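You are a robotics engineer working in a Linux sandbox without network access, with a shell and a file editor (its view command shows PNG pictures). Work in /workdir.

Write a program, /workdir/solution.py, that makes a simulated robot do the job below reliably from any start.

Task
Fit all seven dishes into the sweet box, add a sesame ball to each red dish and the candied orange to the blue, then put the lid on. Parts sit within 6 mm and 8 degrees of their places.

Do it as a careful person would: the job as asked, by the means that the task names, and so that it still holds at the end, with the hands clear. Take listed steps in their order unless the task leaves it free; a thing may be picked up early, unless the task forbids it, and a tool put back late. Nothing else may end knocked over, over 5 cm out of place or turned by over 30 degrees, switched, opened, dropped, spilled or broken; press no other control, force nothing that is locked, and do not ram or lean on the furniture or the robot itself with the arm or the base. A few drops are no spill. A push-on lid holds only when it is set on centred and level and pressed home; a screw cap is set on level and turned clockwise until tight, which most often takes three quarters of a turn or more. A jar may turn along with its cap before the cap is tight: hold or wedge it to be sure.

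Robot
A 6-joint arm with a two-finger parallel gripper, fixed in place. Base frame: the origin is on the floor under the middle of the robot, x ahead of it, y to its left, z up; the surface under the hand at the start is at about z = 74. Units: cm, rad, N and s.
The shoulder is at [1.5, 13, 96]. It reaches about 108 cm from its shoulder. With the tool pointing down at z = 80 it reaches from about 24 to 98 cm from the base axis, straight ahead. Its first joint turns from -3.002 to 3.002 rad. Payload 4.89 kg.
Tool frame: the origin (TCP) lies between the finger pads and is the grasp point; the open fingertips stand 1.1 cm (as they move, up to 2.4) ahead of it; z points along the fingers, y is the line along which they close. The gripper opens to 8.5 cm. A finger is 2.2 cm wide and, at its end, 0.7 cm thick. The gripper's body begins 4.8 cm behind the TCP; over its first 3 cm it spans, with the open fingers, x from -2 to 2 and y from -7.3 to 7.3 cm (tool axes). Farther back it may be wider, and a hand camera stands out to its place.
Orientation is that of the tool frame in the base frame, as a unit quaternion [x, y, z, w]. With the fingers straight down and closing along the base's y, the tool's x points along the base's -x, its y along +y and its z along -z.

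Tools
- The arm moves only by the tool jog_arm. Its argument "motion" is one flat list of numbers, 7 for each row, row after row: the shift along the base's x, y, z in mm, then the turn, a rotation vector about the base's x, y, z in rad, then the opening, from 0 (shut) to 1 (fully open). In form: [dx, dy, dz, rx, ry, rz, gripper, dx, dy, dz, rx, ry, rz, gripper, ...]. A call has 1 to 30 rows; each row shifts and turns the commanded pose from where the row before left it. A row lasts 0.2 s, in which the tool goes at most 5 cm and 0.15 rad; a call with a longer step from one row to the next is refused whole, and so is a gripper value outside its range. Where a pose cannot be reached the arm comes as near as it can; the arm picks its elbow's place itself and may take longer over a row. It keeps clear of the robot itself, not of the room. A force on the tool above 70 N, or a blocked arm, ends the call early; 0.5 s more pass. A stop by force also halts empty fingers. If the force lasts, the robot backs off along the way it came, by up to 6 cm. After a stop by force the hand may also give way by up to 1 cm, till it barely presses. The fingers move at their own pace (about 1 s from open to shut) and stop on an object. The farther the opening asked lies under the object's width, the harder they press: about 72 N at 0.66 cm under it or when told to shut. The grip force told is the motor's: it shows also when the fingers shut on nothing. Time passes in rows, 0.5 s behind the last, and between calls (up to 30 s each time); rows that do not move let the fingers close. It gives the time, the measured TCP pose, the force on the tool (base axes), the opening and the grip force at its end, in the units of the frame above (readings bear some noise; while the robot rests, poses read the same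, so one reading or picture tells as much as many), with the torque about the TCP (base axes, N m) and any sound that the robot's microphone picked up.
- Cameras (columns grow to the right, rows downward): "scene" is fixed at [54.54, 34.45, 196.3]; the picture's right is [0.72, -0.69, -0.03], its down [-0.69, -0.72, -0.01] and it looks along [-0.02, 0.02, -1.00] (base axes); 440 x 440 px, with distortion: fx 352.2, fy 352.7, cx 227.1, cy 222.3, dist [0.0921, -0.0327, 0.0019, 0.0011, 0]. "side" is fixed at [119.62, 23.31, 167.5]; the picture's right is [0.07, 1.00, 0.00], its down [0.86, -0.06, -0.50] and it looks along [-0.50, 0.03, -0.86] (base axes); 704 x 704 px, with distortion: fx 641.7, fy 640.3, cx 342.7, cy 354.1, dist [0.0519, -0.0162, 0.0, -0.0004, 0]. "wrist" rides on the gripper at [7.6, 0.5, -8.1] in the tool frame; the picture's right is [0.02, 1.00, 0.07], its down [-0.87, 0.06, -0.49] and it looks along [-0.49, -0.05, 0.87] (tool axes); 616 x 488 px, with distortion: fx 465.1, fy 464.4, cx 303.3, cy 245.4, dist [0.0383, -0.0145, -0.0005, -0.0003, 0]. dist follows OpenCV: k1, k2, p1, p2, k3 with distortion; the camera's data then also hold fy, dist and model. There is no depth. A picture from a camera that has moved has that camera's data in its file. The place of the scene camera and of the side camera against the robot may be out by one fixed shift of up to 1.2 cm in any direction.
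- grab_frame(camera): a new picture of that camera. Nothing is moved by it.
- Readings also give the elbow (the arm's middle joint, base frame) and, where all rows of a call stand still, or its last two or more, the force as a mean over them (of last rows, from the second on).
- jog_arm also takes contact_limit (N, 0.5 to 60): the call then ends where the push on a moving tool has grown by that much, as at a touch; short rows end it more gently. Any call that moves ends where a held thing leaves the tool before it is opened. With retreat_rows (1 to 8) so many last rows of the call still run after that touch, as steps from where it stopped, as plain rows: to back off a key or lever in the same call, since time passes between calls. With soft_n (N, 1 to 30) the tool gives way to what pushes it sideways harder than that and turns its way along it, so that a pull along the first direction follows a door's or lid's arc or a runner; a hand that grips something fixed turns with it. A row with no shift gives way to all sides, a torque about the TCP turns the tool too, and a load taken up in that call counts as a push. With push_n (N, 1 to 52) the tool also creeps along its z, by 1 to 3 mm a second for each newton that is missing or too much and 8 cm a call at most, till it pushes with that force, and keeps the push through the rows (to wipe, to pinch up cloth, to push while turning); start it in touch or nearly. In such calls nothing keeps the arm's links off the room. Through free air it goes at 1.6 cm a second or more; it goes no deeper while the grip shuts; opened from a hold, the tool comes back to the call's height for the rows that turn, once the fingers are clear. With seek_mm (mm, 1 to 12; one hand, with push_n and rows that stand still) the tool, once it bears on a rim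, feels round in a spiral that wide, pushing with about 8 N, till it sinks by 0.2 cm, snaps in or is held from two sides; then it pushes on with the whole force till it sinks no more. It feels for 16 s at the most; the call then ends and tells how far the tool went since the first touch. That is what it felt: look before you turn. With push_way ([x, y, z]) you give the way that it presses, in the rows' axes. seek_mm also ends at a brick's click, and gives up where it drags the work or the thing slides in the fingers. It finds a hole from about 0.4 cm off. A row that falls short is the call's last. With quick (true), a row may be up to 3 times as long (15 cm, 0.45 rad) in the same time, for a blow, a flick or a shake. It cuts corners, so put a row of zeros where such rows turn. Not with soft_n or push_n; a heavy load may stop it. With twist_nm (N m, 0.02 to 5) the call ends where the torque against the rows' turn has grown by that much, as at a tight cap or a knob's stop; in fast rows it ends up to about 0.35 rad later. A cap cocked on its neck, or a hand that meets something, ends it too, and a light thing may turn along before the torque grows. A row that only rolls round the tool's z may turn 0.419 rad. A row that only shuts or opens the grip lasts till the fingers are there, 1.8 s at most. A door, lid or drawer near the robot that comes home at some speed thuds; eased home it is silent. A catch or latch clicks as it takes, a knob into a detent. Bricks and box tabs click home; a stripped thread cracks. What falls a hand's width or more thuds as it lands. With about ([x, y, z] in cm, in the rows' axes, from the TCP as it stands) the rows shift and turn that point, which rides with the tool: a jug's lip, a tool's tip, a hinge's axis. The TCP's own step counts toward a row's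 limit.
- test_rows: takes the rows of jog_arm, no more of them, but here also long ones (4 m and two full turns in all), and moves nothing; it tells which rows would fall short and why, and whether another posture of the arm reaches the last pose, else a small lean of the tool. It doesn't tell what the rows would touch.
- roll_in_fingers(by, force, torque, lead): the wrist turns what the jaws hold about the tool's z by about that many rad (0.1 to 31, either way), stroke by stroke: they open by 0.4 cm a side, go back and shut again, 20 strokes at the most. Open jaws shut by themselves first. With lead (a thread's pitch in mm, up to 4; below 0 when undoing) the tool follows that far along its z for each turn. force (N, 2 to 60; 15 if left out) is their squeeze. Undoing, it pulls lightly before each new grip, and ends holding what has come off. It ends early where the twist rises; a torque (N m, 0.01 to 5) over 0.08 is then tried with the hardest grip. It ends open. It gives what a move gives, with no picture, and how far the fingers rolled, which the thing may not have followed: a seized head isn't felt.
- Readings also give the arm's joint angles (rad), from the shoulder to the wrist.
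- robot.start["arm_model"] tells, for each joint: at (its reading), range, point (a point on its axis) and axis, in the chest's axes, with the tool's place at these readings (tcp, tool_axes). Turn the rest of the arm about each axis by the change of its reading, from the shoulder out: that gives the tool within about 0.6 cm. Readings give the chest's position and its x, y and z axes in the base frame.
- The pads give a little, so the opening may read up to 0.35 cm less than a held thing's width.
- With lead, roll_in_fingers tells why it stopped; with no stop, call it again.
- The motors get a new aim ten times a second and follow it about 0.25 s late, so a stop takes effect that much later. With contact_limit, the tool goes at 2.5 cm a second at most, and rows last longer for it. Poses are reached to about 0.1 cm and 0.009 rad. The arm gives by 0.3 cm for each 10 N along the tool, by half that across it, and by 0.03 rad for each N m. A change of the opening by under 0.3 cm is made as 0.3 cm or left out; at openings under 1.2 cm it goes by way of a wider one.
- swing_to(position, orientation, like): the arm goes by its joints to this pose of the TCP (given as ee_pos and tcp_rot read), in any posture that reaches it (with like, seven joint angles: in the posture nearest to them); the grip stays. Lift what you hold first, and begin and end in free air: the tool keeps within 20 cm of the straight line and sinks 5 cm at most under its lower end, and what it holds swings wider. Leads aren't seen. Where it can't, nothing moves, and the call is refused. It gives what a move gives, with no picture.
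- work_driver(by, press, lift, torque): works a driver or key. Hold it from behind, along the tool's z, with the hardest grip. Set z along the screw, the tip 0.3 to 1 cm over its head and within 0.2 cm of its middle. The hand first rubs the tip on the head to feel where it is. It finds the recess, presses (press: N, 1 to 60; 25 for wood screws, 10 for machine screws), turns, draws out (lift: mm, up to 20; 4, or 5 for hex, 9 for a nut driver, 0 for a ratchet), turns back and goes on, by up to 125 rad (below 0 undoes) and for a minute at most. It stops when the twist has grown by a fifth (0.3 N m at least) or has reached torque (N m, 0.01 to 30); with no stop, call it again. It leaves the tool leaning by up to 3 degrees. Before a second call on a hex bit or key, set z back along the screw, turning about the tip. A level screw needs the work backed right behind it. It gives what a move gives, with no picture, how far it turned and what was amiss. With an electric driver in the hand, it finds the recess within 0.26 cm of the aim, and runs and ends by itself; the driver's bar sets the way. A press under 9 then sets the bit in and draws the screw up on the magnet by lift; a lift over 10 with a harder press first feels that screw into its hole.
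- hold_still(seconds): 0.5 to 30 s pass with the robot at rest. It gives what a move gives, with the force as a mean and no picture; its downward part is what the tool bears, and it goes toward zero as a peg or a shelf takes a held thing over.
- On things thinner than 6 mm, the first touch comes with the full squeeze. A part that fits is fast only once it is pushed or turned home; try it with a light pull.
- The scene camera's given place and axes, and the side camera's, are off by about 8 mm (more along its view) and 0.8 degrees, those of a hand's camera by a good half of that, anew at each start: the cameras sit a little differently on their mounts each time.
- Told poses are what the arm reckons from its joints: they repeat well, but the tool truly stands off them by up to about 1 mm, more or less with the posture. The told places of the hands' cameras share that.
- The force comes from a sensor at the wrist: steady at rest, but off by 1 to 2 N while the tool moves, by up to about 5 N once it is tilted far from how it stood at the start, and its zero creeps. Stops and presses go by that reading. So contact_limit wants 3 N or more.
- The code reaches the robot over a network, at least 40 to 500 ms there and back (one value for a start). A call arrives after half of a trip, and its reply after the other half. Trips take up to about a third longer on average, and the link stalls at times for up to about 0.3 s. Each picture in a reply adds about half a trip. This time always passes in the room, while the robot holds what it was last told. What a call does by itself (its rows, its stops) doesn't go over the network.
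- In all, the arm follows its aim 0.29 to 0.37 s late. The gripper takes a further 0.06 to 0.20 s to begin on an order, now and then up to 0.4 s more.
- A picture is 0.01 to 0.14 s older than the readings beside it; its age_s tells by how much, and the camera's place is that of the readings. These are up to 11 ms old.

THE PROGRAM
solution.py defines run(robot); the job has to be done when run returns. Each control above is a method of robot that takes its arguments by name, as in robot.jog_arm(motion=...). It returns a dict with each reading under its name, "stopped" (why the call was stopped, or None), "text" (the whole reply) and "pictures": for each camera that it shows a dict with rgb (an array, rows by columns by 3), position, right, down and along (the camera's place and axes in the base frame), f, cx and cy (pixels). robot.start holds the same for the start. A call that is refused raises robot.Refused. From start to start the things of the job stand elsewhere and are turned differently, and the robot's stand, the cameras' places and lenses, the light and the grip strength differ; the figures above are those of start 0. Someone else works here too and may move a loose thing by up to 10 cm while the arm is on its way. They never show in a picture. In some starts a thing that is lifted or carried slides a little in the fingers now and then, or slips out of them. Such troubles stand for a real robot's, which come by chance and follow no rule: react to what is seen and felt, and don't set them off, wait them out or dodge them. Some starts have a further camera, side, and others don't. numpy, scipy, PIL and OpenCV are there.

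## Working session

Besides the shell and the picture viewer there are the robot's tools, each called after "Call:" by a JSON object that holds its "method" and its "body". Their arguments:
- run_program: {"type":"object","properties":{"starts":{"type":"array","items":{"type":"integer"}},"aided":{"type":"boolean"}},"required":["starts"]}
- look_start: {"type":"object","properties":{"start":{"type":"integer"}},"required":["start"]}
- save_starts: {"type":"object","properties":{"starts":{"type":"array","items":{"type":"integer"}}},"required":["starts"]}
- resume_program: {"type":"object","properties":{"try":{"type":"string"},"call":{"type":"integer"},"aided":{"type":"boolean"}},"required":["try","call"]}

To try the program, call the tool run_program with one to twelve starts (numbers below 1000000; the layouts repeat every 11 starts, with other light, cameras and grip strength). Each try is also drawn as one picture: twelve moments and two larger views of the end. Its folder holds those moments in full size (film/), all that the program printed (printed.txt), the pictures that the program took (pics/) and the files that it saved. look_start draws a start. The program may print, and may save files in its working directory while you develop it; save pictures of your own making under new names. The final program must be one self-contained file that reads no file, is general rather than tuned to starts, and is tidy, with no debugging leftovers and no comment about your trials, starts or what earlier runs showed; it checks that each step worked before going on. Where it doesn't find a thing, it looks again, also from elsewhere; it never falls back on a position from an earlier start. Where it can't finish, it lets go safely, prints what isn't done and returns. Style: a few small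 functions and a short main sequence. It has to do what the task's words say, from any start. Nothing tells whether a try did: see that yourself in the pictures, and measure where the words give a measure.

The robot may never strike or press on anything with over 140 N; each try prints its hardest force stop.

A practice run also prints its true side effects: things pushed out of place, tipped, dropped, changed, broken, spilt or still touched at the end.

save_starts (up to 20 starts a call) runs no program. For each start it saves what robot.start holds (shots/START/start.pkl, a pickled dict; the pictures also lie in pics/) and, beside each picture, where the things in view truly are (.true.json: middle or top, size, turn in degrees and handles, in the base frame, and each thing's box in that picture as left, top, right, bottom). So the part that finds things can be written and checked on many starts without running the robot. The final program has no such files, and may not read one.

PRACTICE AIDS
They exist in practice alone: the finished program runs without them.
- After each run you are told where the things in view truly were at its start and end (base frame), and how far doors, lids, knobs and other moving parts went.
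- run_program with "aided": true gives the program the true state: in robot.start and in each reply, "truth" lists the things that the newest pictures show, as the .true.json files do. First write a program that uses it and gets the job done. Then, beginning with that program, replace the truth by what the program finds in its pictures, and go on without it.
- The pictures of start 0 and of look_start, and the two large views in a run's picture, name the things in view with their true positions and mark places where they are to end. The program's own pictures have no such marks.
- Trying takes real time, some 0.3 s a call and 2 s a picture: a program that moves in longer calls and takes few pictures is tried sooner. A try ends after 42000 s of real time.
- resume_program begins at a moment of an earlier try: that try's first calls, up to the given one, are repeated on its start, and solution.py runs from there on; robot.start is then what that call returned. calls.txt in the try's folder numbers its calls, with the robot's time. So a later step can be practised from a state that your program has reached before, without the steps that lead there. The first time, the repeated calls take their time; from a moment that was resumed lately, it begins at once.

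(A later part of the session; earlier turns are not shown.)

```bash
cd /workdir && sed -n 1,420p src/1_shapes.py; wc -l src/*
```

```text
"""Packs the seven tangram dishes into the sweet box, adds the sweets and puts the lid on.

Lengths are in cm and poses are 4x4 matrices in the base frame. A thing's own frame lies under
its foot. The shapes below are proportions: their size, the table's height and the seat of the
wrist camera are measured anew in every run.
"""
from collections import Counter
from contextlib import suppress
from copy import copy
from dataclasses import dataclass
from itertools import chain, product

import cv2
import numpy as np
from scipy.ndimage import gaussian_filter1d
from scipy.spatial.transform import Rotation

inv, norm = np.linalg.inv, np.linalg.norm
QUARTER = np.pi / 2


class Mishap(Exception):
    """A step went wrong, and may be tried again."""


class Stuck(Exception):
    """The job cannot go on."""


# ---------------------------------------------------------------- poses

def frame(rotation, position):
    pose = np.eye(4)
    pose[:3, :3], pose[:3, 3] = rotation, position
    return pose


def shift(x=0.0, y=0.0, z=0.0):
    return frame(np.eye(3), (x, y, z))


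def turn(x=0.0, y=0.0, z=0.0):
    return frame(cv2.Rodrigues(np.array([x, y, z], float))[0], 0)


def apply(pose, points):
    return np.asarray(points) @ pose[:3, :3].T + pose[:3, 3]


def at_height(points, z):
    points = np.asarray(points, float)
    return np.concatenate([points, np.zeros_like(points[..., :1]) + z], -1)


def yaw_of(pose):
    return np.arctan2(pose[1, 0] - pose[0, 1], pose[0, 0] + pose[1, 1])


def tilt_of(pose):
    return np.arctan2(norm(pose[:2, 2]), pose[2, 2])


def angle_of(vector):
    return np.arctan2(vector[1], vector[0])


def levelled(pose, z):
    return shift(*pose[:2, 3], z) @ turn(z=yaw_of(pose))


def twist(start, end):
    return Rotation.from_matrix(end[:3, :3] @ start[:3, :3].T).as_rotvec()


def blend(start, end, share):
    return frame((turn(*twist(start, end) * share) @ start)[:3, :3], (start + (end - start) * share)[:3, 3])


def line(start, end, step):
    count = int(max(norm((end - start)[:3, 3]) / step, norm(twist(start, end)) / 0.12)) + 1
    return [blend(start, end, (k + 1) / count) for k in range(count)]


def directions(count):
    angles = np.arange(count) * 2 * np.pi / count
    return np.column_stack([np.cos(angles), np.sin(angles)])


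# ---------------------------------------------------------------- shapes

CELL = 4.64                      # a quarter of the side of the finished tangram
WALL_OUT, WALL_IN = 0.08, 0.385  # a dish's wall, measured inward from its tangram tile
DISH_TOP, DISH_FLOOR = 2.97, 0.33
BOX_FLOOR, BOX_RIM = 0.72, 2.05
LID_TOP, KNOB_TOP, KNOB_WIDTH = 4.78, 6.95, 2.75
SWEET_RADIUS, BALL_TOP, ORANGE_TOP = 1.88, 3.33, 1.78

TRIANGLE = np.array([(-1, 0), (1, 0), (0, 1)]) - (0, 2 ** 0.5 - 1)
SQUARE = np.array([(-1, -1), (1, -1), (1, 1), (-1, 1)])
OUTLINE = {
    "large": TRIANGLE * CELL * 2,
    "medium": TRIANGLE * CELL * 2 ** 0.5,
    "small": TRIANGLE * CELL,
    "square": SQUARE * CELL / 2 ** 0.5,
    "slanted": np.array([(-0.5, -0.5), (1.5, -0.5), (0.5, 0.5), (-1.5, 0.5)]) * CELL,
    "ball": directions(12) * SWEET_RADIUS,
    "orange": directions(12) * SWEET_RADIUS,
    "box": SQUARE * 10.93,
    "lid": SQUARE * 10.55,
}
DISHES, SWEETS = ("large", "medium", "small", "square", "slanted"), ("ball", "orange")
TOP = dict.fromkeys(DISHES, DISH_TOP) | {"ball": BALL_TOP, "orange": ORANGE_TOP, "box": BOX_RIM, "lid": LID_TOP}
SYMMETRY = dict.fromkeys(DISHES, 1) | dict.fromkeys(SWEETS, 16) | {"square": 4, "slanted": 2, "box": 4, "lid": 4}
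WALL = dict.fromkeys(DISHES, WALL_IN) | {"box": 1.58}  # the other things are solid

GOLD, RED, WARM, GREEN = (0.2, 0.8, -0.9), (1.0, -0.6, -0.4), (1.0, 0.2, -0.6), (0.0, 1.0, -0.3)
CHANNEL = dict.fromkeys(DISHES, GOLD) | dict.fromkeys(SWEETS, WARM) | {"box": RED, "lid": GREEN}


def sides(polygon):
    """Start, direction, outward normal and length of each side."""
    for start, end in zip(polygon, np.roll(polygon, -1, 0)):
        along = (end - start) / norm(end - start)
        yield start, along, np.array([along[1], -along[0]]), norm(end - start)


def inset(polygon, by):
    normals = np.array([side[2] for side in sides(polygon)])
    before = np.roll(normals, 1, 0)
    return polygon - by * (normals + before) / (1 + (normals * before).sum(1, keepdims=True))


def along_sides(polygon, step):
    """Rows of (x, y, normal x, normal y) along a polygon, sparing its corners."""
    return np.array([[*(start + along * s), *normal] for start, along, normal, length in sides(polygon)
                     for s in np.linspace(0.75, length - 0.75, int(length / step))])


def wall_stations(kind):
    return along_sides(inset(OUTLINE[kind], (WALL_IN + WALL_OUT) / 2), 0.5)


def around(centre, count):
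    return np.array([[*centre, *normal] for normal in directions(count)])


def edge(stations, section, sign):
    """An outline: a cross-section of (outward, up) corners, repeated at each station.

    sign tells whether the thing's colour channel rises or falls outward across it.
    """
    section = np.resize(np.array(section, float), (7, 2))
    corners = at_height(stations[:, None, :2] + stations[:, None, 2:] * section[:, :1], section[:, 1:])
    return corners, at_height(sign * stations[:, 2:], 0)


def edges_of(kind):
    """The edges that a thing is known by: a dish's or the box's rim, the lid's pattern, a sweet's outline."""
    if kind in DISHES:
        edges = [edge(along_sides(inset(OUTLINE[kind], WALL_IN), 0.3), [(0, DISH_TOP)], 1)]
    elif kind == "box":
        rim = along_sides(SQUARE * 9.35, 0.6)
        edges = [edge(rim, [(0.15, BOX_RIM), (0, 1.8), (0, BOX_FLOOR)], 1),
                 edge(rim, [(0.57, 1.8), (0.41, BOX_RIM), (0.57, BOX_FLOOR)], -1)]
    elif kind == "lid":
        border, ring = along_sides(SQUARE * 8.85, 0.7), around((0, 0), 40)
        edges = [edge(border, [(-0.08 * sign, LID_TOP)], sign) for sign in (1, -1)]
        edges += [edge(ring, [(3.1 - 0.08 * sign, LID_TOP)], sign) for sign in (1, -1)]
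        edges += [edge(around(flower, 12), [(0.47, LID_TOP)], 1) for flower in SQUARE * 5.565]
    elif kind == "ball":
        latitudes = (0, 0.3, -0.3, 0.6, -0.6, 1, -1)
        section = [(SWEET_RADIUS * np.cos(a), BALL_TOP * (1 + np.sin(a)) / 2) for a in latitudes]
        edges = [edge(around((0, 0), 48), section, -1)]
    else:
        edges = [edge(around((0, 0), 48), [(SWEET_RADIUS, 1.15), (1.83, 1.68), (1.83, 0.63)], -1)]
    return [np.concatenate(part) for part in zip(*edges)]


EDGES = {kind: edges_of(kind) for kind in OUTLINE}
FACES = {kind: np.array([[*normal, normal @ start] for start, _, normal, _ in sides(outline)])
         for kind, outline in OUTLINE.items()}


@dataclass(eq=False)
class Thing:
    """A shape at a pose; score tells how well the pictures bear it out."""
    kind: str
    pose: np.ndarray
    size: float
    score: float = 0.0

    @property
    def middle(self):
        return apply(self.pose, (0, 0, TOP[self.kind] / 2 * self.size))

    def at(self, pose):
        return Thing(self.kind, pose, self.size)

    def twins(self):
        """The thing in each of the turns in which it looks the same."""
        count = SYMMETRY[self.kind]
        return [self.at(self.pose @ turn(z=2 * np.pi * k / count)) for k in range(count)]

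    def turned_like(self, pose):
        return min(self.twins(), key=lambda twin: norm(twist(pose, twin.pose)))

    def corners(self):
        prism = np.vstack([at_height(OUTLINE[self.kind], z) for z in (0, TOP[self.kind])])
        return apply(self.pose, prism * self.size)

    def foot(self):
        """Points round its bottom edge."""
        return apply(self.pose, at_height(along_sides(OUTLINE[self.kind], 0.9)[:, :2] * self.size, 0))

    def summits(self):
        """Points round its top edge, and the top of the lid's knob."""
        knob = apply(self.pose, (0, 0, KNOB_TOP * self.size if self.kind == "lid" else 0))
        return np.vstack([self.foot() + TOP[self.kind] * self.size * self.pose[:3, 2], knob])

    def outside(self, points):
        """How far each point lies outside its outline; below 0 inside."""
        faces = FACES[self.kind]
        return (apply(inv(self.pose), points)[..., :2] @ faces[:, :2].T - faces[:, 2] * self.size).max(-1)

    def gap(self, points):
        """How near the points come to its walls."""
        outside, above = self.outside(points), apply(inv(self.pose), points)[:, 2] - TOP[self.kind] * self.size
        return np.max([outside, above, -outside - WALL.get(self.kind, np.inf) * self.size], axis=0).min()


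  230 src/1_shapes.py
  284 src/2_vision.py
  112 src/3_arm.py
  256 src/4_bench.py
  306 src/5_handling.py
   54 src/6_main.py
 1242 total
```

```bash
cd /workdir && cat src/2_vision.py src/3_arm.py
```

```text
# ---------------------------------------------------------------- pictures

GRID = 4  # cells per cm in the top views that shapes are searched in


def tip_reach(opening):
    """How far the fingertips stand ahead of the TCP."""
    return np.interp(opening, (1.3, 2.5, 3.8, 5.1, 8.5), (2.44, 2.42, 2.3, 2.08, 1.1))


def finger_blocks(opening):
    """Corners of blocks that enclose the fingers and their knuckles, in the tool frame."""
    half, tip = opening / 2, tip_reach(opening)
    pad = list(product((-1.2, 1.2), (half - 0.05, half + 1.45), (tip - 3.8, tip + 0.1)))
    knuckle = [*product((-1.5, 1.5), (half - 0.05, half + 1.9), [tip - 3.6]),
               *product((-2, 2), (half / 2, half / 2 + 5.2), [-4.8])]
    return [np.array(block) * (1, side, 1) for block in (pad, knuckle) for side in (1, -1)]


class View:
    """A picture with its camera. `seat` is the camera's true pose within its told one."""

    def __init__(self, picture, seat=np.eye(4)):
        self.lens, self.seat = picture, seat
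        self.rgb = picture["rgb"].astype(np.float32)
        self.told = frame(np.column_stack([picture[k] for k in ("right", "down", "along")]), picture["position"])
        self.clear = np.zeros(self.rgb.shape[:2], np.uint8)
        self.clear[3:-3, 3:-3] = 1

    @property
    def pose(self):
        return self.told @ self.seat

    def pixels(self, points):
        """Where points given in the camera's frame lie in the picture."""
        lens, depth = self.lens, np.maximum(points[..., 2], 0.5)
        k1, k2, p1, p2, k3 = lens.get("dist", np.zeros(5))
        x, y = points[..., 0] / depth, points[..., 1] / depth
        r = np.minimum(x * x + y * y, 1.5)
        radial = 1 + r * (k1 + r * (k2 + r * k3)) + 2 * (p1 * y + p2 * x)
        return np.stack([lens["f"] * (x * radial + p2 * r) + lens["cx"],
                         lens.get("fy", lens["f"]) * (y * radial + p1 * r) + lens["cy"]], -1)

    def project(self, points):
        return self.pixels(apply(inv(self.pose), points))

    def shows(self, points):
        return sample(self.clear, self.project(points), cv2.INTER_NEAREST) > 0

    def without(self, solids):
        """The view, less what the solids cover; each is given by its corners."""
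        view = copy(self)
        view.clear = self.clear.copy()
        for corners in solids:
            hull = cv2.convexHull(np.clip(self.project(corners), -9000, 9000).astype(np.int32))
            cv2.fillConvexPoly(view.clear, hull, 0)
        return view

    def faces(self, pose):
        """How squarely the camera looks into a dish at this pose: 1 at best, 0 edge-on."""
        sight = (self.pose - pose)[:3, 3]
        return pose[:3, 2] @ sight / norm(sight)

    def zoom(self, point):
        """Pixels per cm at a point."""
        return self.lens["f"] / norm(point - self.pose[:3, 3])


def sample(image, pixels, how=cv2.INTER_LINEAR):
    grid = pixels.reshape(len(pixels), -1, 2).astype(np.float32)
    values = cv2.remap(image, grid, None, how, borderMode=cv2.BORDER_REPLICATE)
    return values.reshape(pixels.shape[:-1] + image.shape[2:])


def top_view(view, z):
    """The picture laid onto the plane at height z: colours, a mask and each cell's place."""
    coarse = np.mgrid[-60:130:3, -130:130:3].reshape(2, -1).T
    coarse = coarse[view.shows(at_height(coarse, z)) & (norm(coarse, axis=1) < 130)]
    low, high = coarse.min(0) - 3, coarse.max(0) + 3
    ticks = [np.arange(a, b, 1 / GRID) for a, b in zip(low, high)]
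    places = at_height(np.stack(np.meshgrid(*ticks), -1), z)
    blur = max(0.01, 0.35 * (view.lens["f"] / (view.pose[2, 3] - z) / GRID - 1))
    colours = sample(cv2.GaussianBlur(view.rgb, None, blur), view.project(places), cv2.INTER_CUBIC)
    return colours, view.shows(places), places


def rise_maps(image, valid):
    """For 24 directions: how clearly the image rises that way at or beside each cell, 0 to 100."""
    gx, gy = (cv2.Sobel(image, cv2.CV_32F, *axis, scale=1 / 8) for axis in ((1, 0), (0, 1)))
    maps = []
    for x, y in directions(24).tolist():
        rise = np.maximum(gx * x + gy * y - 1.5 * abs(gx * y - gy * x) - 2, 0)
        rise = np.where(valid, 100 * rise / (rise + 5), np.float32(20))
        maps.append((0.7 * cv2.dilate(rise, np.ones((3, 3))) + 0.3 * rise).astype(np.uint16))
    return maps


def match(maps, kind, size):
    """Slides and turns a shape's edges over the rise maps: best score and yaw of each cell."""
    corners, normals = EDGES[kind]
    chosen = np.linspace(0, len(normals) - 1, 40).astype(int)
    points, normals = corners[chosen, 0] * size, normals[chosen]
    radius = norm(points[:, :2], axis=1).max()
    pad, (rows, columns) = int(radius * GRID) + 2, maps[0].shape
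    maps = [np.pad(rise, pad, constant_values=20) for rise in maps]
    best, best_yaw = np.zeros((rows, columns), np.uint16), np.zeros((rows, columns))
    for yaw in np.arange(0, 2 * np.pi / SYMMETRY[kind], 0.45 / radius):
        offsets = np.rint(apply(turn(z=yaw), points)[:, :2] * GRID).astype(int) + pad
        ways = (apply(turn(z=yaw), normals)[:, :2] @ directions(24).T).argmax(1)
        total = np.zeros_like(best)
        for (x, y), way in zip(offsets, ways):
            total += maps[way][y:y + rows, x:x + columns]
        best_yaw[total > best] = yaw
        best = np.maximum(best, total)
    return best / (100 * len(points)), best_yaw


def candidates(view, kinds, foot, size, count=3):
    """The best matches in a picture for kinds of things that share a colour channel."""
    z = foot + EDGES[kinds[0]][0][0, 0, 2] * size
    colours, valid, places = top_view(view, z)
    maps, found = rise_maps(colours @ np.float32(CHANNEL[kinds[0]]), valid), []
    for kind in kinds:
        scores, yaws = match(maps, kind, size)
        for _ in range(count):
            cell = np.unravel_index(scores.argmax(), scores.shape)
            found.append(Thing(kind, shift(*places[cell][:2], foot) @ turn(z=yaws[cell]), size, scores[cell]))
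            cv2.circle(scores, (int(cell[1]), int(cell[0])), 3 * GRID, 0, -1)
    return sorted(found, key=lambda thing: -thing.score)


def toppled_poses(kind, size):
    """A dish's poses on each of its walls and in every turn, with that wall's middle at the origin."""
    for (start, along, _, length), yaw in product(sides(inset(OUTLINE[kind], WALL_OUT)), np.arange(0, 2 * np.pi, 0.1)):
        middle = at_height(start + along * length / 2, DISH_TOP / 2) * size
        yield turn(z=yaw) @ turn(x=QUARTER) @ turn(z=-angle_of(along)) @ shift(*-middle)


def toppled_candidates(view, kind, spots, size, count=20):
    """The best matches in a picture for a dish that lies on a wall at one of the spots, open toward the camera."""
    centre, scale = shift(*spots.mean(0)), 1.5 * GRID / view.zoom(spots.mean(0))
    image = cv2.resize(view.rgb @ np.float32(GOLD), None, fx=scale, fy=scale, interpolation=cv2.INTER_AREA)
    maps, found = rise_maps(image, True), []
    for pose in toppled_poses(kind, size):
        if view.faces(centre @ pose) > 0.2:
            ways = (outline_in(view, Thing(kind, centre @ pose, size))[1] @ directions(24).T).argmax(1)
            pixels = view.project(apply(pose, EDGES[kind][0][:, :1] * size) + spots)
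            scores = np.mean([sample(maps[way], (row + 0.5) * scale - 0.5) for way, row in zip(ways, pixels)], 0)
            found.append(Thing(kind, shift(*spots[scores.argmax()]) @ pose, size, scores.max() / 100))
    return sorted(found, key=lambda thing: -thing.score)[:count]


def outline_in(view, thing):
    """Where a thing's edges should show, and the direction in which each should rise."""
    corners, normals = EDGES[thing.kind]
    pose = inv(view.pose) @ thing.pose
    pixels = view.pixels(apply(pose, corners * thing.size))
    tangents = np.cross((0, 0, 0.05), normals)
    along = view.pixels(apply(pose, corners[:, 0] * thing.size + tangents)) - pixels[:, 0]
    across = along[:, ::-1] * (-1, 1) / (norm(along, axis=1, keepdims=True) + 1e-9)
    outermost = np.einsum("nkc,nc->nk", pixels, across).argmin(1)
    return pixels[np.arange(len(pixels)), outermost], across


def find_edges(view, thing, reach):
    """Looks for each edge point within `reach` cm: offsets in pixels, found, in sight."""
    pixels, across = outline_in(view, thing)
    span = max(3.0, reach * view.zoom(thing.pose[:3, 3]))
    steps = np.arange(-span - 2, span + 2.1, 0.5)
    probes = pixels[:, None] + across[:, None] * steps[:, None]
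    profiles = sample(view.rgb, probes, cv2.INTER_CUBIC) @ CHANNEL[thing.kind]
    clear = sample(view.clear, probes, cv2.INTER_NEAREST)
    rise = 2 * gaussian_filter1d(profiles, 1.4, axis=1, order=1, mode="nearest") * clear
    crests = rise * (rise >= np.roll(rise, 1, 1)) * (rise >= np.roll(rise, -1, 1))
    peak = (crests * (1 - 0.3 * abs(steps) / span))[:, 3:-3].argmax(1) + 3
    before, top, after = (rise[np.arange(len(peak)), peak + k] for k in (-1, 0, 1))
    offsets = steps[peak] + 0.25 * np.clip((after - before) / np.maximum(2 * top - before - after, 1e-6), -1, 1)
    in_sight = clear[:, abs(steps) < 3].all(1)
    return offsets, in_sight & (top > 2.5) & (top >= np.maximum(before, after)) & (before * after != 0), in_sight


def agreement(view, thing):
    """The share of a thing's edge points in sight that the picture confirms, and their number."""
    tolerance = 0.3 if thing.kind in SWEETS else 0.06
    offsets, found, in_sight = find_edges(view, thing, 1.5 * tolerance)
    confirmed = found & (abs(offsets) < max(1.2, tolerance * view.zoom(thing.pose[:3, 3])))
    return confirmed.sum() / max(in_sight.sum(), 16), in_sight.mean()


def align(sightings, spread, reaches):
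    """The parameters x for which the (view, thing) pairs of sightings(x) meet the pictures' edges.

    spread tells how far from 0 each parameter is likely to lie.
    """
    x, prior = np.zeros(len(spread)), np.diag(1 / np.square(spread))
    for reach in reaches:
        pairs = sightings(x)
        offsets, found, _ = map(np.concatenate, zip(*(find_edges(*pair, reach) for pair in pairs)))
        pixels, across = map(np.concatenate, zip(*(outline_in(*pair) for pair in pairs)))
        nudged = [np.concatenate([outline_in(*pair)[0] for pair in sightings(x + d)]) for d in 1e-5 * np.eye(len(x))]
        slopes = ((np.array(nudged) - pixels) * across).sum(2).T / 1e-5
        step = np.zeros_like(x)
        for _ in range(8 if found.any() else 0):
            misses = offsets - slopes @ step
            weights = found / (1 + (misses / (2 * max(1.0, np.median(abs(misses[found]))))) ** 2) ** 2
            step = np.linalg.solve(slopes.T * weights @ slopes + prior, slopes.T * weights @ offsets - prior @ x)
        x = x + step
    return x


FLAT = (1, 1, 1e-4, 1e-5, 1e-5, 0.2)  # spreads of x, y, z and the turns about them
SEATED = (1, 1, 0.01, 1e-4, 1e-4, 0.2)
FREE = (1, 1, 0.5, 0.1, 0.1, 0.2)
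NEAR = (0.4, 0.25, 0.12, 0.08)        # how far edges are looked for, round by round
FAR = (1.2, 0.8, 0.6) + NEAR
PROOF = dict.fromkeys(DISHES, (0.84, 0.9)) | {  # least shares of a thing's edges: confirmed, in sight
    "large": (0.84, 0.7), "ball": (0.8, 0.9), "orange": (0.75, 0.9), "box": (0.84, 0.2), "lid": (0.75, 0.3)}


def correction(sightings, pivot, spread, reaches):
    """The one motion, in the axes of `pivot`, that fits the (view, thing) pairs to the pictures."""
    def motion(x):
        return pivot @ shift(*x[:3]) @ turn(*x[3:]) @ inv(pivot)

    def moved(x):
        return [(view, thing.at(motion(x) @ thing.pose)) for view, thing in sightings]

    return motion(align(moved, spread, reaches))


def kind_of_sweet(view, sweet):
    """Tells the speckled ball from the plain orange, and both from the lid's flowers with their dark hearts."""
    grid = np.stack(np.meshgrid(*[np.linspace(-1, 1, 31)] * 2), -1)
    centre = view.project(apply(sweet.pose, (0, 0, BALL_TOP / 2 * sweet.size)))
    patch = sample(view.rgb, centre + grid * view.zoom(sweet.middle), cv2.INTER_CUBIC)[..., 1:].sum(2)
    fine, coarse = (cv2.GaussianBlur(patch, None, blur) / np.median(patch) for blur in (1, 3))
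    if coarse[9:-9, 9:-9].min() < 0.7:
        return None
    return "ball" if np.std(fine - coarse) > 0.032 else "orange"


def looks_right(view, thing):
    """Whether a sweet has the skin of its kind, and a dish, unlike a gap between dishes, a gold rim all round."""
    if thing.kind in DISHES:
        rim = apply(thing.pose, at_height(wall_stations(thing.kind)[:, :2], DISH_TOP) * thing.size)
        gold = sample(view.rgb, view.project(rim[view.shows(rim)])) @ GOLD
        return np.percentile(gold, 25) > 0.5 * np.percentile(gold, 75)
    return thing.kind not in SWEETS or kind_of_sweet(view, thing) == thing.kind


def refine(views, guess, spread=FLAT, reaches=NEAR, pivot=None):
    """The guess, shifted and turned to fit the pictures, and scored."""
    if guess.kind in SWEETS:
        spread, reaches = (*spread[:3], 1e-5, 1e-5, 1e-5), np.maximum(reaches, 0.3)
    pivot = guess.pose if pivot is None else pivot
    thing = guess.at(correction([(view, guess) for view in views], pivot, spread, reaches) @ guess.pose)
    thing.score = min(agreement(view, thing)[0] for view in views)
    return thing


def confirm(views, guess, spread=FLAT, reaches=NEAR):
    """The fitted guess if the pictures show it beyond doubt, else None."""
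    thing, (score, in_sight) = refine(views, guess, spread, reaches), PROOF[guess.kind]
    shares = [agreement(view, thing)[1] / in_sight for view in views]
    fits = thing.score >= score and max(shares) >= 1 and min(shares) >= 0.75
    return thing if fits and all(looks_right(view, thing) for view in views) else None


def calibrate(groups, reaches):
    """Fits the camera's seat, the table's height and the size of things to (thing, views) groups."""
    seat = groups[0][1][0].seat

    def sightings(x):
        pairs = []
        for (thing, views), own in zip(groups, x[8:].reshape(-1, 3)):
            fitted = Thing(thing.kind, thing.pose @ shift(*own[:2], x[6]) @ turn(z=own[2]), thing.size + x[7])
            for view in views:
                view.seat = seat @ shift(*x[:3]) @ turn(*x[3:6])
                pairs.append((view, fitted))
        return pairs

    return sightings(align(sightings, [0.3] * 3 + [0.006] * 3 + [1, 0.03] + [1, 1, 0.1] * len(groups), reaches))


# ---------------------------------------------------------------- the arm

UPPER_ARM, FOREARM, ARM_OFFSET, WRIST_LINK, HAND = 42.5, 39.2, 12.7, 10.0, 24.2
FULL_OPENING = 8.5
DOWN = turn(y=np.pi)


class Arm:
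    """Moves the tool to poses, and keeps track of the pose that it was last told."""

    def __init__(self, robot):
        self.robot, self.reading = robot, robot.start
        self.shoulder = np.add(robot.start["chest position"], robot.start["arm_model"]["point"][0])
        self.aim, self.opening = self.tool, FULL_OPENING

    @property
    def tool(self):
        return frame(Rotation.from_quat(self.reading["tcp_rot"]).as_matrix(), self.reading["ee_pos"])

    @property
    def width(self):
        return self.reading["gripper_width"]

    @property
    def squeeze(self):
        return self.reading["gripper_force"]

    def bearing(self, point):
        return np.arctan2(point[1] - self.shoulder[1], point[0] - self.shoulder[0])

    def posture(self, pose):
        """A tool pose as the arm's heading and stretch, the TCP's height and the wrist's angles."""
        x, y, _ = pose[:3, 3] - HAND * pose[:3, 2] - self.shoulder
        radius = np.sqrt(max(x * x + y * y - ARM_OFFSET ** 2, 1.0))
        heading = np.arctan2(y, x) - np.arctan2(ARM_OFFSET, radius)
        pitch, roll, spin = Rotation.from_matrix((turn(z=-heading) @ pose @ DOWN)[:3, :3]).as_euler("YXZ")
        return np.array([heading, radius - WRIST_LINK * np.cos(pitch), pose[2, 3], pitch, roll, spin])

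    def pose_of(self, posture):
        heading, stretch, height, pitch, roll, spin = posture
        axes = turn(z=heading) @ turn(y=pitch) @ turn(x=roll) @ turn(z=spin) @ DOWN
        wrist = self.shoulder + apply(turn(z=heading), (stretch + WRIST_LINK * np.cos(pitch), ARM_OFFSET, 0))
        return shift(*(wrist + HAND * axes[:3, 2])[:2], height) @ axes

    def reaches(self, *poses):
        for _, stretch, height, pitch, roll, spin in map(self.posture, poses):
            rise = height - self.shoulder[2] + HAND * np.cos(pitch) * np.cos(roll) + WRIST_LINK * np.sin(pitch)
            span = np.hypot(stretch, rise)
            wrist_free = -0.9 < pitch < 0.6 and abs(roll) < 0.7 and abs(spin) < 2.97
            if not (wrist_free and 17 < span < UPPER_ARM + FOREARM - 0.4):
                return False
            bend = np.arccos((UPPER_ARM ** 2 + span ** 2 - FOREARM ** 2) / (2 * UPPER_ARM * span))
            if np.arctan2(stretch, rise) - bend < -0.22:  # the upper arm would lean back against the stand
                return False
        return True

    def follow(self, poses, **options):
        """One row for each pose. False if the arm ended short of the last."""
        rows = []
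        for before, after in zip([self.aim] + poses, poses):
            rows.append([*(10 * (after - before)[:3, 3]), *twist(before, after), self.opening / FULL_OPENING])
        for first in range(0, len(rows), 30):
            self.reading = self.robot.jog_arm(motion=np.ravel(rows[first:first + 30]).tolist(), **options)
            if self.reading["stopped"] or "out of reach" in self.reading["text"]:
                self.aim = self.tool
                self.rest()
                return False
        self.aim = poses[-1]
        return True

    def move(self, pose, step=2.0, **options):
        return self.follow(line(self.aim, pose, step), **options)

    def arc(self, start, end, count):
        """Poses round the base from start to end. The tool's lean spins with it, so a load stays level."""
        postures = np.linspace(self.posture(start), self.posture(end), count + 1)
        spins = np.exp(1j * postures[:, 5])
        leans = (postures[:, 4] + 1j * postures[:, 3]) / spins
        leans = np.linspace(leans[0], leans[-1], count + 1) * spins
        postures[:, 3], postures[:, 4] = leans.imag, leans.real
        return [self.pose_of(posture) for posture in postures]

    def travel(self, pose, height, step=4.0):
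        """Rises to at least `height`, swings round the base and comes down on the pose."""
        start, end = (shift(z=max(0, height - p[2, 3])) @ p for p in (self.aim, pose))
        rough = self.arc(start, end, 10)
        length = 10 * max(max(norm((b - a)[:3, 3]), 23 * norm((b - a)[:3, :3])) for a, b in zip(rough, rough[1:]))
        arc = self.arc(start, end, int(length / step) + 1)[1:]
        return self.follow(line(self.aim, start, step / 2) + arc + line(end, pose, step / 2))

    def withdraw(self, height):
        """Draws the hand straight up, slowly at first. It opens with the next move."""
        self.move(shift(z=2.5) @ self.aim, 0.6)
        self.move(shift(z=max(0, height - self.aim[2, 3])) @ self.aim)
        self.opening = FULL_OPENING

    def grip(self, opening):
        self.opening = opening
        self.follow([self.aim])

    def squeezes(self, count):
        """Readings of the grip force, one after the other."""
        for _ in range(count):
            yield self.squeeze
            self.rest()

    def rest(self):
        """Lets the arm settle, and draws the reckoned aim toward the measured pose."""
        self.reading = self.robot.hold_still(seconds=0.5)
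        self.aim = blend(self.aim, self.tool, 0.7)
```

```bash
cd /workdir && cat src/4_bench.py
```

```text
# ---------------------------------------------------------------- what is where

@dataclass(frozen=True)
class Place:
    """Where a part belongs in the box; x and y are in cells."""
    name: str
    kind: str
    x: float
    y: float
    yaw: float
    z: float = BOX_FLOOR


INRADIUS = 2 ** 0.5 - 1
TANGRAM = [  # in an order that leaves each dish a free wall to be held by
    Place("first red dish", "large", 0, 2 - 2 * INRADIUS, np.pi),
    Place("second red dish", "large", 2 - 2 * INRADIUS, 0, QUARTER),
    Place("inner small dish", "small", 0, INRADIUS - 1, 0),
    Place("blue dish", "square", -1, 0, QUARTER / 2),
    Place("slanted dish", "slanted", 0.5, -1.5, 0),
    Place("outer small dish", "small", INRADIUS - 2, 1, -QUARTER),
    Place("medium dish", "medium", -1 - INRADIUS, -1 - INRADIUS, 1.5 * QUARTER),
]
DISH_OF = {
    Place("first sesame ball", "ball", 0, -0.08, 0, DISH_FLOOR): TANGRAM[0],
    Place("second sesame ball", "ball", 0, -0.08, 0, DISH_FLOOR): TANGRAM[1],
    Place("candied orange", "orange", 0, 0, 0, DISH_FLOOR): TANGRAM[3],
}
CONTENTS, LID = TANGRAM + list(DISH_OF), Place("lid", "lid", 0, 0, 0)

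ROUGH_TABLE = 74.0
SURVEY = [(42, 0), (45, 0.65), (68, 0.95), (68, 0.5), (95, 0.7), (96, 0.33),  # radius, angle from the box
          (96, 0), (96, -0.33), (95, -0.7), (68, -0.5), (68, -0.95), (45, -0.65)]
ORBIT = [(-2.6, 0.55, 1), (-1.3, 0.1, 1), (0, 0.6, 1), (1.2, 0.55, 1.2), (2.4, 0.1, 1)]  # heading, lean, distance
CLOSE_UP = {"lid": 36, "box": 36, "large": 30, "medium": 26, "slanted": 26,  # viewing distance, biggest thing first
            "square": 24, "small": 24, "ball": 24, "orange": 24}


class Bench:
    """The table, the box and the things around it, as the cameras last showed them."""

    def __init__(self, robot):
        self.robot, self.arm = robot, Arm(robot)
        self.bracket = inv(self.arm.tool) @ self.grab("wrist").told
        self.seat, self.box = np.eye(4), Thing("box", shift(60, 0, ROUGH_TABLE), 1.05)
        self.loose, self.packed, self.ground = [], {}, []

    @property
    def table(self):
        return self.box.pose[2, 3]

    @property
    def size(self):
        return self.box.size

    @property
    def skyline(self):
        """The height of the tallest thing."""
        return self.table + (BOX_FLOOR + KNOB_TOP) * self.size

    def goal(self, place):
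        base = self.box.pose
        if place in DISH_OF:
            dish = self.packed.get(DISH_OF[place]) or self.goal(DISH_OF[place])
            base = levelled(dish.pose, self.table + BOX_FLOOR * self.size)
        position = np.array([place.x * CELL, place.y * CELL, place.z]) * self.size
        return Thing(place.kind, base @ shift(*position) @ turn(z=place.yaw), self.size)

    def missing(self):
        return [place for place in CONTENTS + [LID] if place not in self.packed]

    def is_packed(self, thing):
        return any(other.kind == thing.kind and norm(other.middle - thing.middle) < 1 for other in self.packed.values())

    def is_over_box(self, thing):
        return self.box.outside([thing.middle, *thing.foot()]).min() < -0.5

    def others(self, thing):
        return [other for other in (self.box, *self.loose, *self.packed.values()) if other is not thing]

    def grab(self, camera, seat=np.eye(4)):
        return View(self.robot.grab_frame(camera=camera)["pictures"][camera], seat)

    def picture(self):
        self.arm.rest()
        return self.grab("wrist", self.seat).without(apply(self.arm.tool, finger_blocks(self.arm.width)))

    def look_at(self, point, distance, heading=0.0, lean=0.15):
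        """A wrist picture with the point above the fingers, taken as nearly as asked."""
        eye, height = self.bracket @ turn(x=0.1), self.skyline + 5
        leans, headings = (0, 0.15, -0.15, 0.3, -0.3, 0.45, -0.45, 0.6, 0.75), (0, 0.5, -0.5, 1, -1, 2, -2)
        options = product(leans, headings, (1, 0.85, 0.7))
        for more_lean, more_heading, nearer in sorted(options, key=lambda o: abs(o[0]) + abs(o[1]) / 2 - o[2]):
            sight = turn(z=self.arm.bearing(point) + heading + more_heading) @ turn(y=-lean - more_lean) @ DOWN
            pose = shift(*point) @ sight @ turn(z=QUARTER) @ shift(z=-distance * nearer) @ inv(eye)
            pose = shift(z=max(0, height - pose[2, 3])) @ pose
            if self.arm.reaches(pose):
                self.arm.travel(self.arm.pose_of(self.arm.posture(pose)), height)
                break
        return self.picture()

    def look_twice(self, kind, point, heading=0.0):
        return [self.look_at(point, CLOSE_UP[kind], heading + side, 0.3) for side in (-1, 1)]

    def look_around(self, thing):
        return [self.look_at(thing.middle, CLOSE_UP[thing.kind] * far, heading, lean) for heading, lean, far in ORBIT]

    def overview(self, heading=0.0):
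        """Wrist pictures that cover the table to both sides of the box."""
        toward_box = shift(*self.arm.shoulder[:2], self.table) @ turn(z=self.arm.bearing(self.box.middle))
        for radius, angle in SURVEY:
            yield self.look_at(apply(toward_box @ turn(z=angle), (radius, 0, 0)), 46, heading)

    def search(self, kind):
        """Wrist pictures of where the scene camera suspects a thing, then of the whole table from two sides."""
        scene, sizes = self.grab("scene"), self.size * np.arange(0.88, 1.15, 0.03)
        hints = [hint for size in sizes for hint in candidates(scene, [kind], self.table, size, 1)]
        yield self.look_at(max(hints, key=lambda hint: hint.score).middle, 44)
        yield from chain(self.overview(), self.overview(2.2))

    def find_box(self):
        """Finds the box and measures by it the table's height, the size of things and the camera's seat."""
        sizes = self.size * np.arange(0.86, 1.17, 0.02)
        for view in self.search("box"):
            guesses = [candidates(view, ["box"], self.table, size, 1)[0] for size in sizes]
            guess = max(guesses, key=lambda guess: guess.score)
            if guess.score > 0.35:
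                views = [view] + self.look_around(guess)
                if self.adopt(calibrate([(guess, views)], (2,) + FAR)):
                    return views
        raise Stuck("the box is nowhere to be seen")

    def adopt(self, sightings):
        """Takes over a calibration if it fits its pictures."""
        fits = np.mean([agreement(*pair)[0] for pair in sightings]) > 0.8
        if fits:
            self.seat, self.box = sightings[0][0].seat, sightings[0][1]
        return fits

    def take_stock(self):
        box_views = self.find_box()
        for view in chain(box_views[:1], self.overview()):
            self.notice(view)
        gauges = [thing for thing in self.loose if thing.kind in ("large", "medium", "square", "slanted")]
        if gauges:
            dish = min(gauges, key=lambda thing: abs(norm(thing.middle[:2]) - 66))
            self.adopt(calibrate([(self.box, box_views), (dish, self.look_around(dish))], NEAR))

    def notice(self, view):
        """Brings the list of the things on the table up to date with a picture."""
        guesses = chain(*(candidates(view, kinds, self.table, self.size, 5) for kinds in (["lid"], DISHES, SWEETS)))
        seen = []
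        for guess in sorted(guesses, key=lambda guess: list(CLOSE_UP).index(guess.kind)):
            if guess.score > 0.45 and all(other.outside(guess.middle) > 0.5 for other in [self.box] + seen):
                seen += filter(None, [confirm([view], guess)])
        unseen = [old for old in self.loose if all(new.outside(old.middle) > 0.5 for new in seen)]
        wanted, self.loose = Counter(place.kind for place in self.missing()), []
        for thing in seen + sorted(unseen, key=lambda old: agreement(view, old)[1]):
            if wanted[thing.kind] > 0:
                wanted[thing.kind] -= 1
                self.loose.append(thing)
        self.ground += [point for thing in [self.box] + seen for point in thing.foot()[:, :2]]

    def forget(self, kind, point):
        self.loose = [old for old in self.loose if old.kind != kind or norm(old.middle - point) > 1]

    def examine(self, kind, point, heading):
        """The loose thing of a kind near a point, also if it lies on others, measured from two sides; or None."""
        views = self.look_twice(kind, point, heading)
        self.forget(kind, point)
        for view in views:
            self.notice(view)
        for within, rise, view in product((6, np.inf), (0, BOX_FLOOR, 2, 3, 4, 5), views[::-1]):
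            guesses = candidates(view, [kind], self.table + rise * self.size, self.size)
            for guess in (guess for guess in guesses if norm((guess.middle - point)[:2]) < within):
                thing = confirm(views, guess, FREE) or confirm(views, guess, FREE, FAR)
                if thing and not self.is_packed(thing):
                    if abs(thing.foot()[:, 2] - self.table).max() < 0.45:
                        thing = refine(views, thing.at(levelled(thing.pose, self.table)))
                    self.loose = [thing] + [old for old in self.loose if norm(old.middle - thing.middle) > 1.5]
                    return thing
        self.forget(kind, point)
        return None

    def toppled(self, kind, point):
        """A dish that has tipped over near a point, or None. Its rim shows only from one side."""
        spots = at_height(point[:2] + np.mgrid[-13:13:0.25, -13:13:0.25].reshape(2, -1).T, self.table)
        spots[self.box.outside(spots) < 0, 2] += BOX_FLOOR * self.size
        for other in (*self.loose, *self.packed.values()):
            if other.kind in DISHES:
                spots = spots[other.outside(spots) > 0.5]
        views = [self.look_at(point, 34, heading, 0.6) for heading in np.linspace(2.2, -3, 6)]
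        for guess in chain.from_iterable(toppled_candidates(view, kind, spots, self.size) for view in views):
            best, second = sorted(views, key=lambda view: -view.faces(guess.pose))[:2]
            witnesses, spread = ([best, second], FREE) if second.faces(guess.pose) > 0.2 else ([best], FLAT)
            dish = refine(witnesses, guess, spread, FAR, shift(*guess.middle))
            if all(np.prod(agreement(view, dish)) > 0.85 for view in witnesses) and not self.is_packed(dish):
                _d("    toppled", len(witnesses), "%.2f %.2f" % (dish.score, tilt_of(dish.pose)), dish.middle, dish.pose[:2, 2])  # DEBUG
                self.loose.append(dish)
                return dish
        return None

    def find(self, kind):
        """A loose thing of a kind. If none is where it was last seen, looks there from all sides, then all over."""
        wider_views = self.search(kind)
        for heading in (0, 1.5, -1.5) * 10:
            known = [thing for thing in self.loose if thing.kind == kind]
            if not known and (view := next(wider_views, None)):
                self.notice(view)
                continue
            point = max(known, key=lambda old: (self.is_over_box(old), norm(old.middle[:2])), default=self.box).middle
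            if thing := self.examine(kind, point, heading):
                return thing
            self.notice(self.look_at(point, 46, heading))
            is_lost = sum(old.kind == kind for old in self.loose) < len(known)
            if is_lost and kind in DISHES and (thing := self.toppled(kind, point)):
                return thing
        raise Stuck(f"no {kind} part is to be seen")

    def filling(self, place, views):
        """The thing that the pictures show sitting in a place, or None."""
        goal = self.goal(place)
        guesses = (guess for view in views for guess in candidates(view, [goal.kind], goal.pose[2, 3], goal.size))
        for thing in filter(None, (confirm(views, guess, SEATED, NEAR[1:]) for guess in chain([goal], guesses))):
            if place in DISH_OF and self.goal(DISH_OF[place]).outside(thing.middle) < -1.5:
                return thing
            thing = thing.turned_like(goal.pose)
            if norm(thing.middle - goal.middle) < 0.45 and norm(twist(goal.pose, thing.pose)) < 0.09:
                return thing
        return None

    def inspect(self):
        """Checks the packed parts unless something lies on them. One that is not in its place is loose again."""
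        views = self.look_twice("box", self.box.middle)
        if any(map(self.is_over_box, self.loose)):
            return
        if LID not in self.packed:
            self.follow_box(views)
        for place in [LID] if LID in self.packed else list(self.packed):
            point = self.goal(place).middle
            if thing := self.filling(place, views) or self.filling(place, self.look_twice(place.kind, point, 1.5)):
                self.packed[place] = thing
            else:
                self.loose.append(self.packed.pop(place))

    def follow_box(self, views):
        """Measures anew where the box stands, in case it was moved."""
        for guess in chain([self.box], (candidates(view, ["box"], self.table, self.size, 1)[0] for view in views)):
            guess = guess.turned_like(self.box.pose)
            contents = [apply(guess.pose @ inv(self.box.pose), self.goal(place).corners()) for place in TANGRAM]
            if box := confirm([view.without(contents) for view in views], guess):
                _d("    box", box.pose[:2, 3], np.ravel([agreement(view.without(contents), box) for view in views]))  # DEBUG
                self.box = box.at(levelled(box.pose, self.table))
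                return
```

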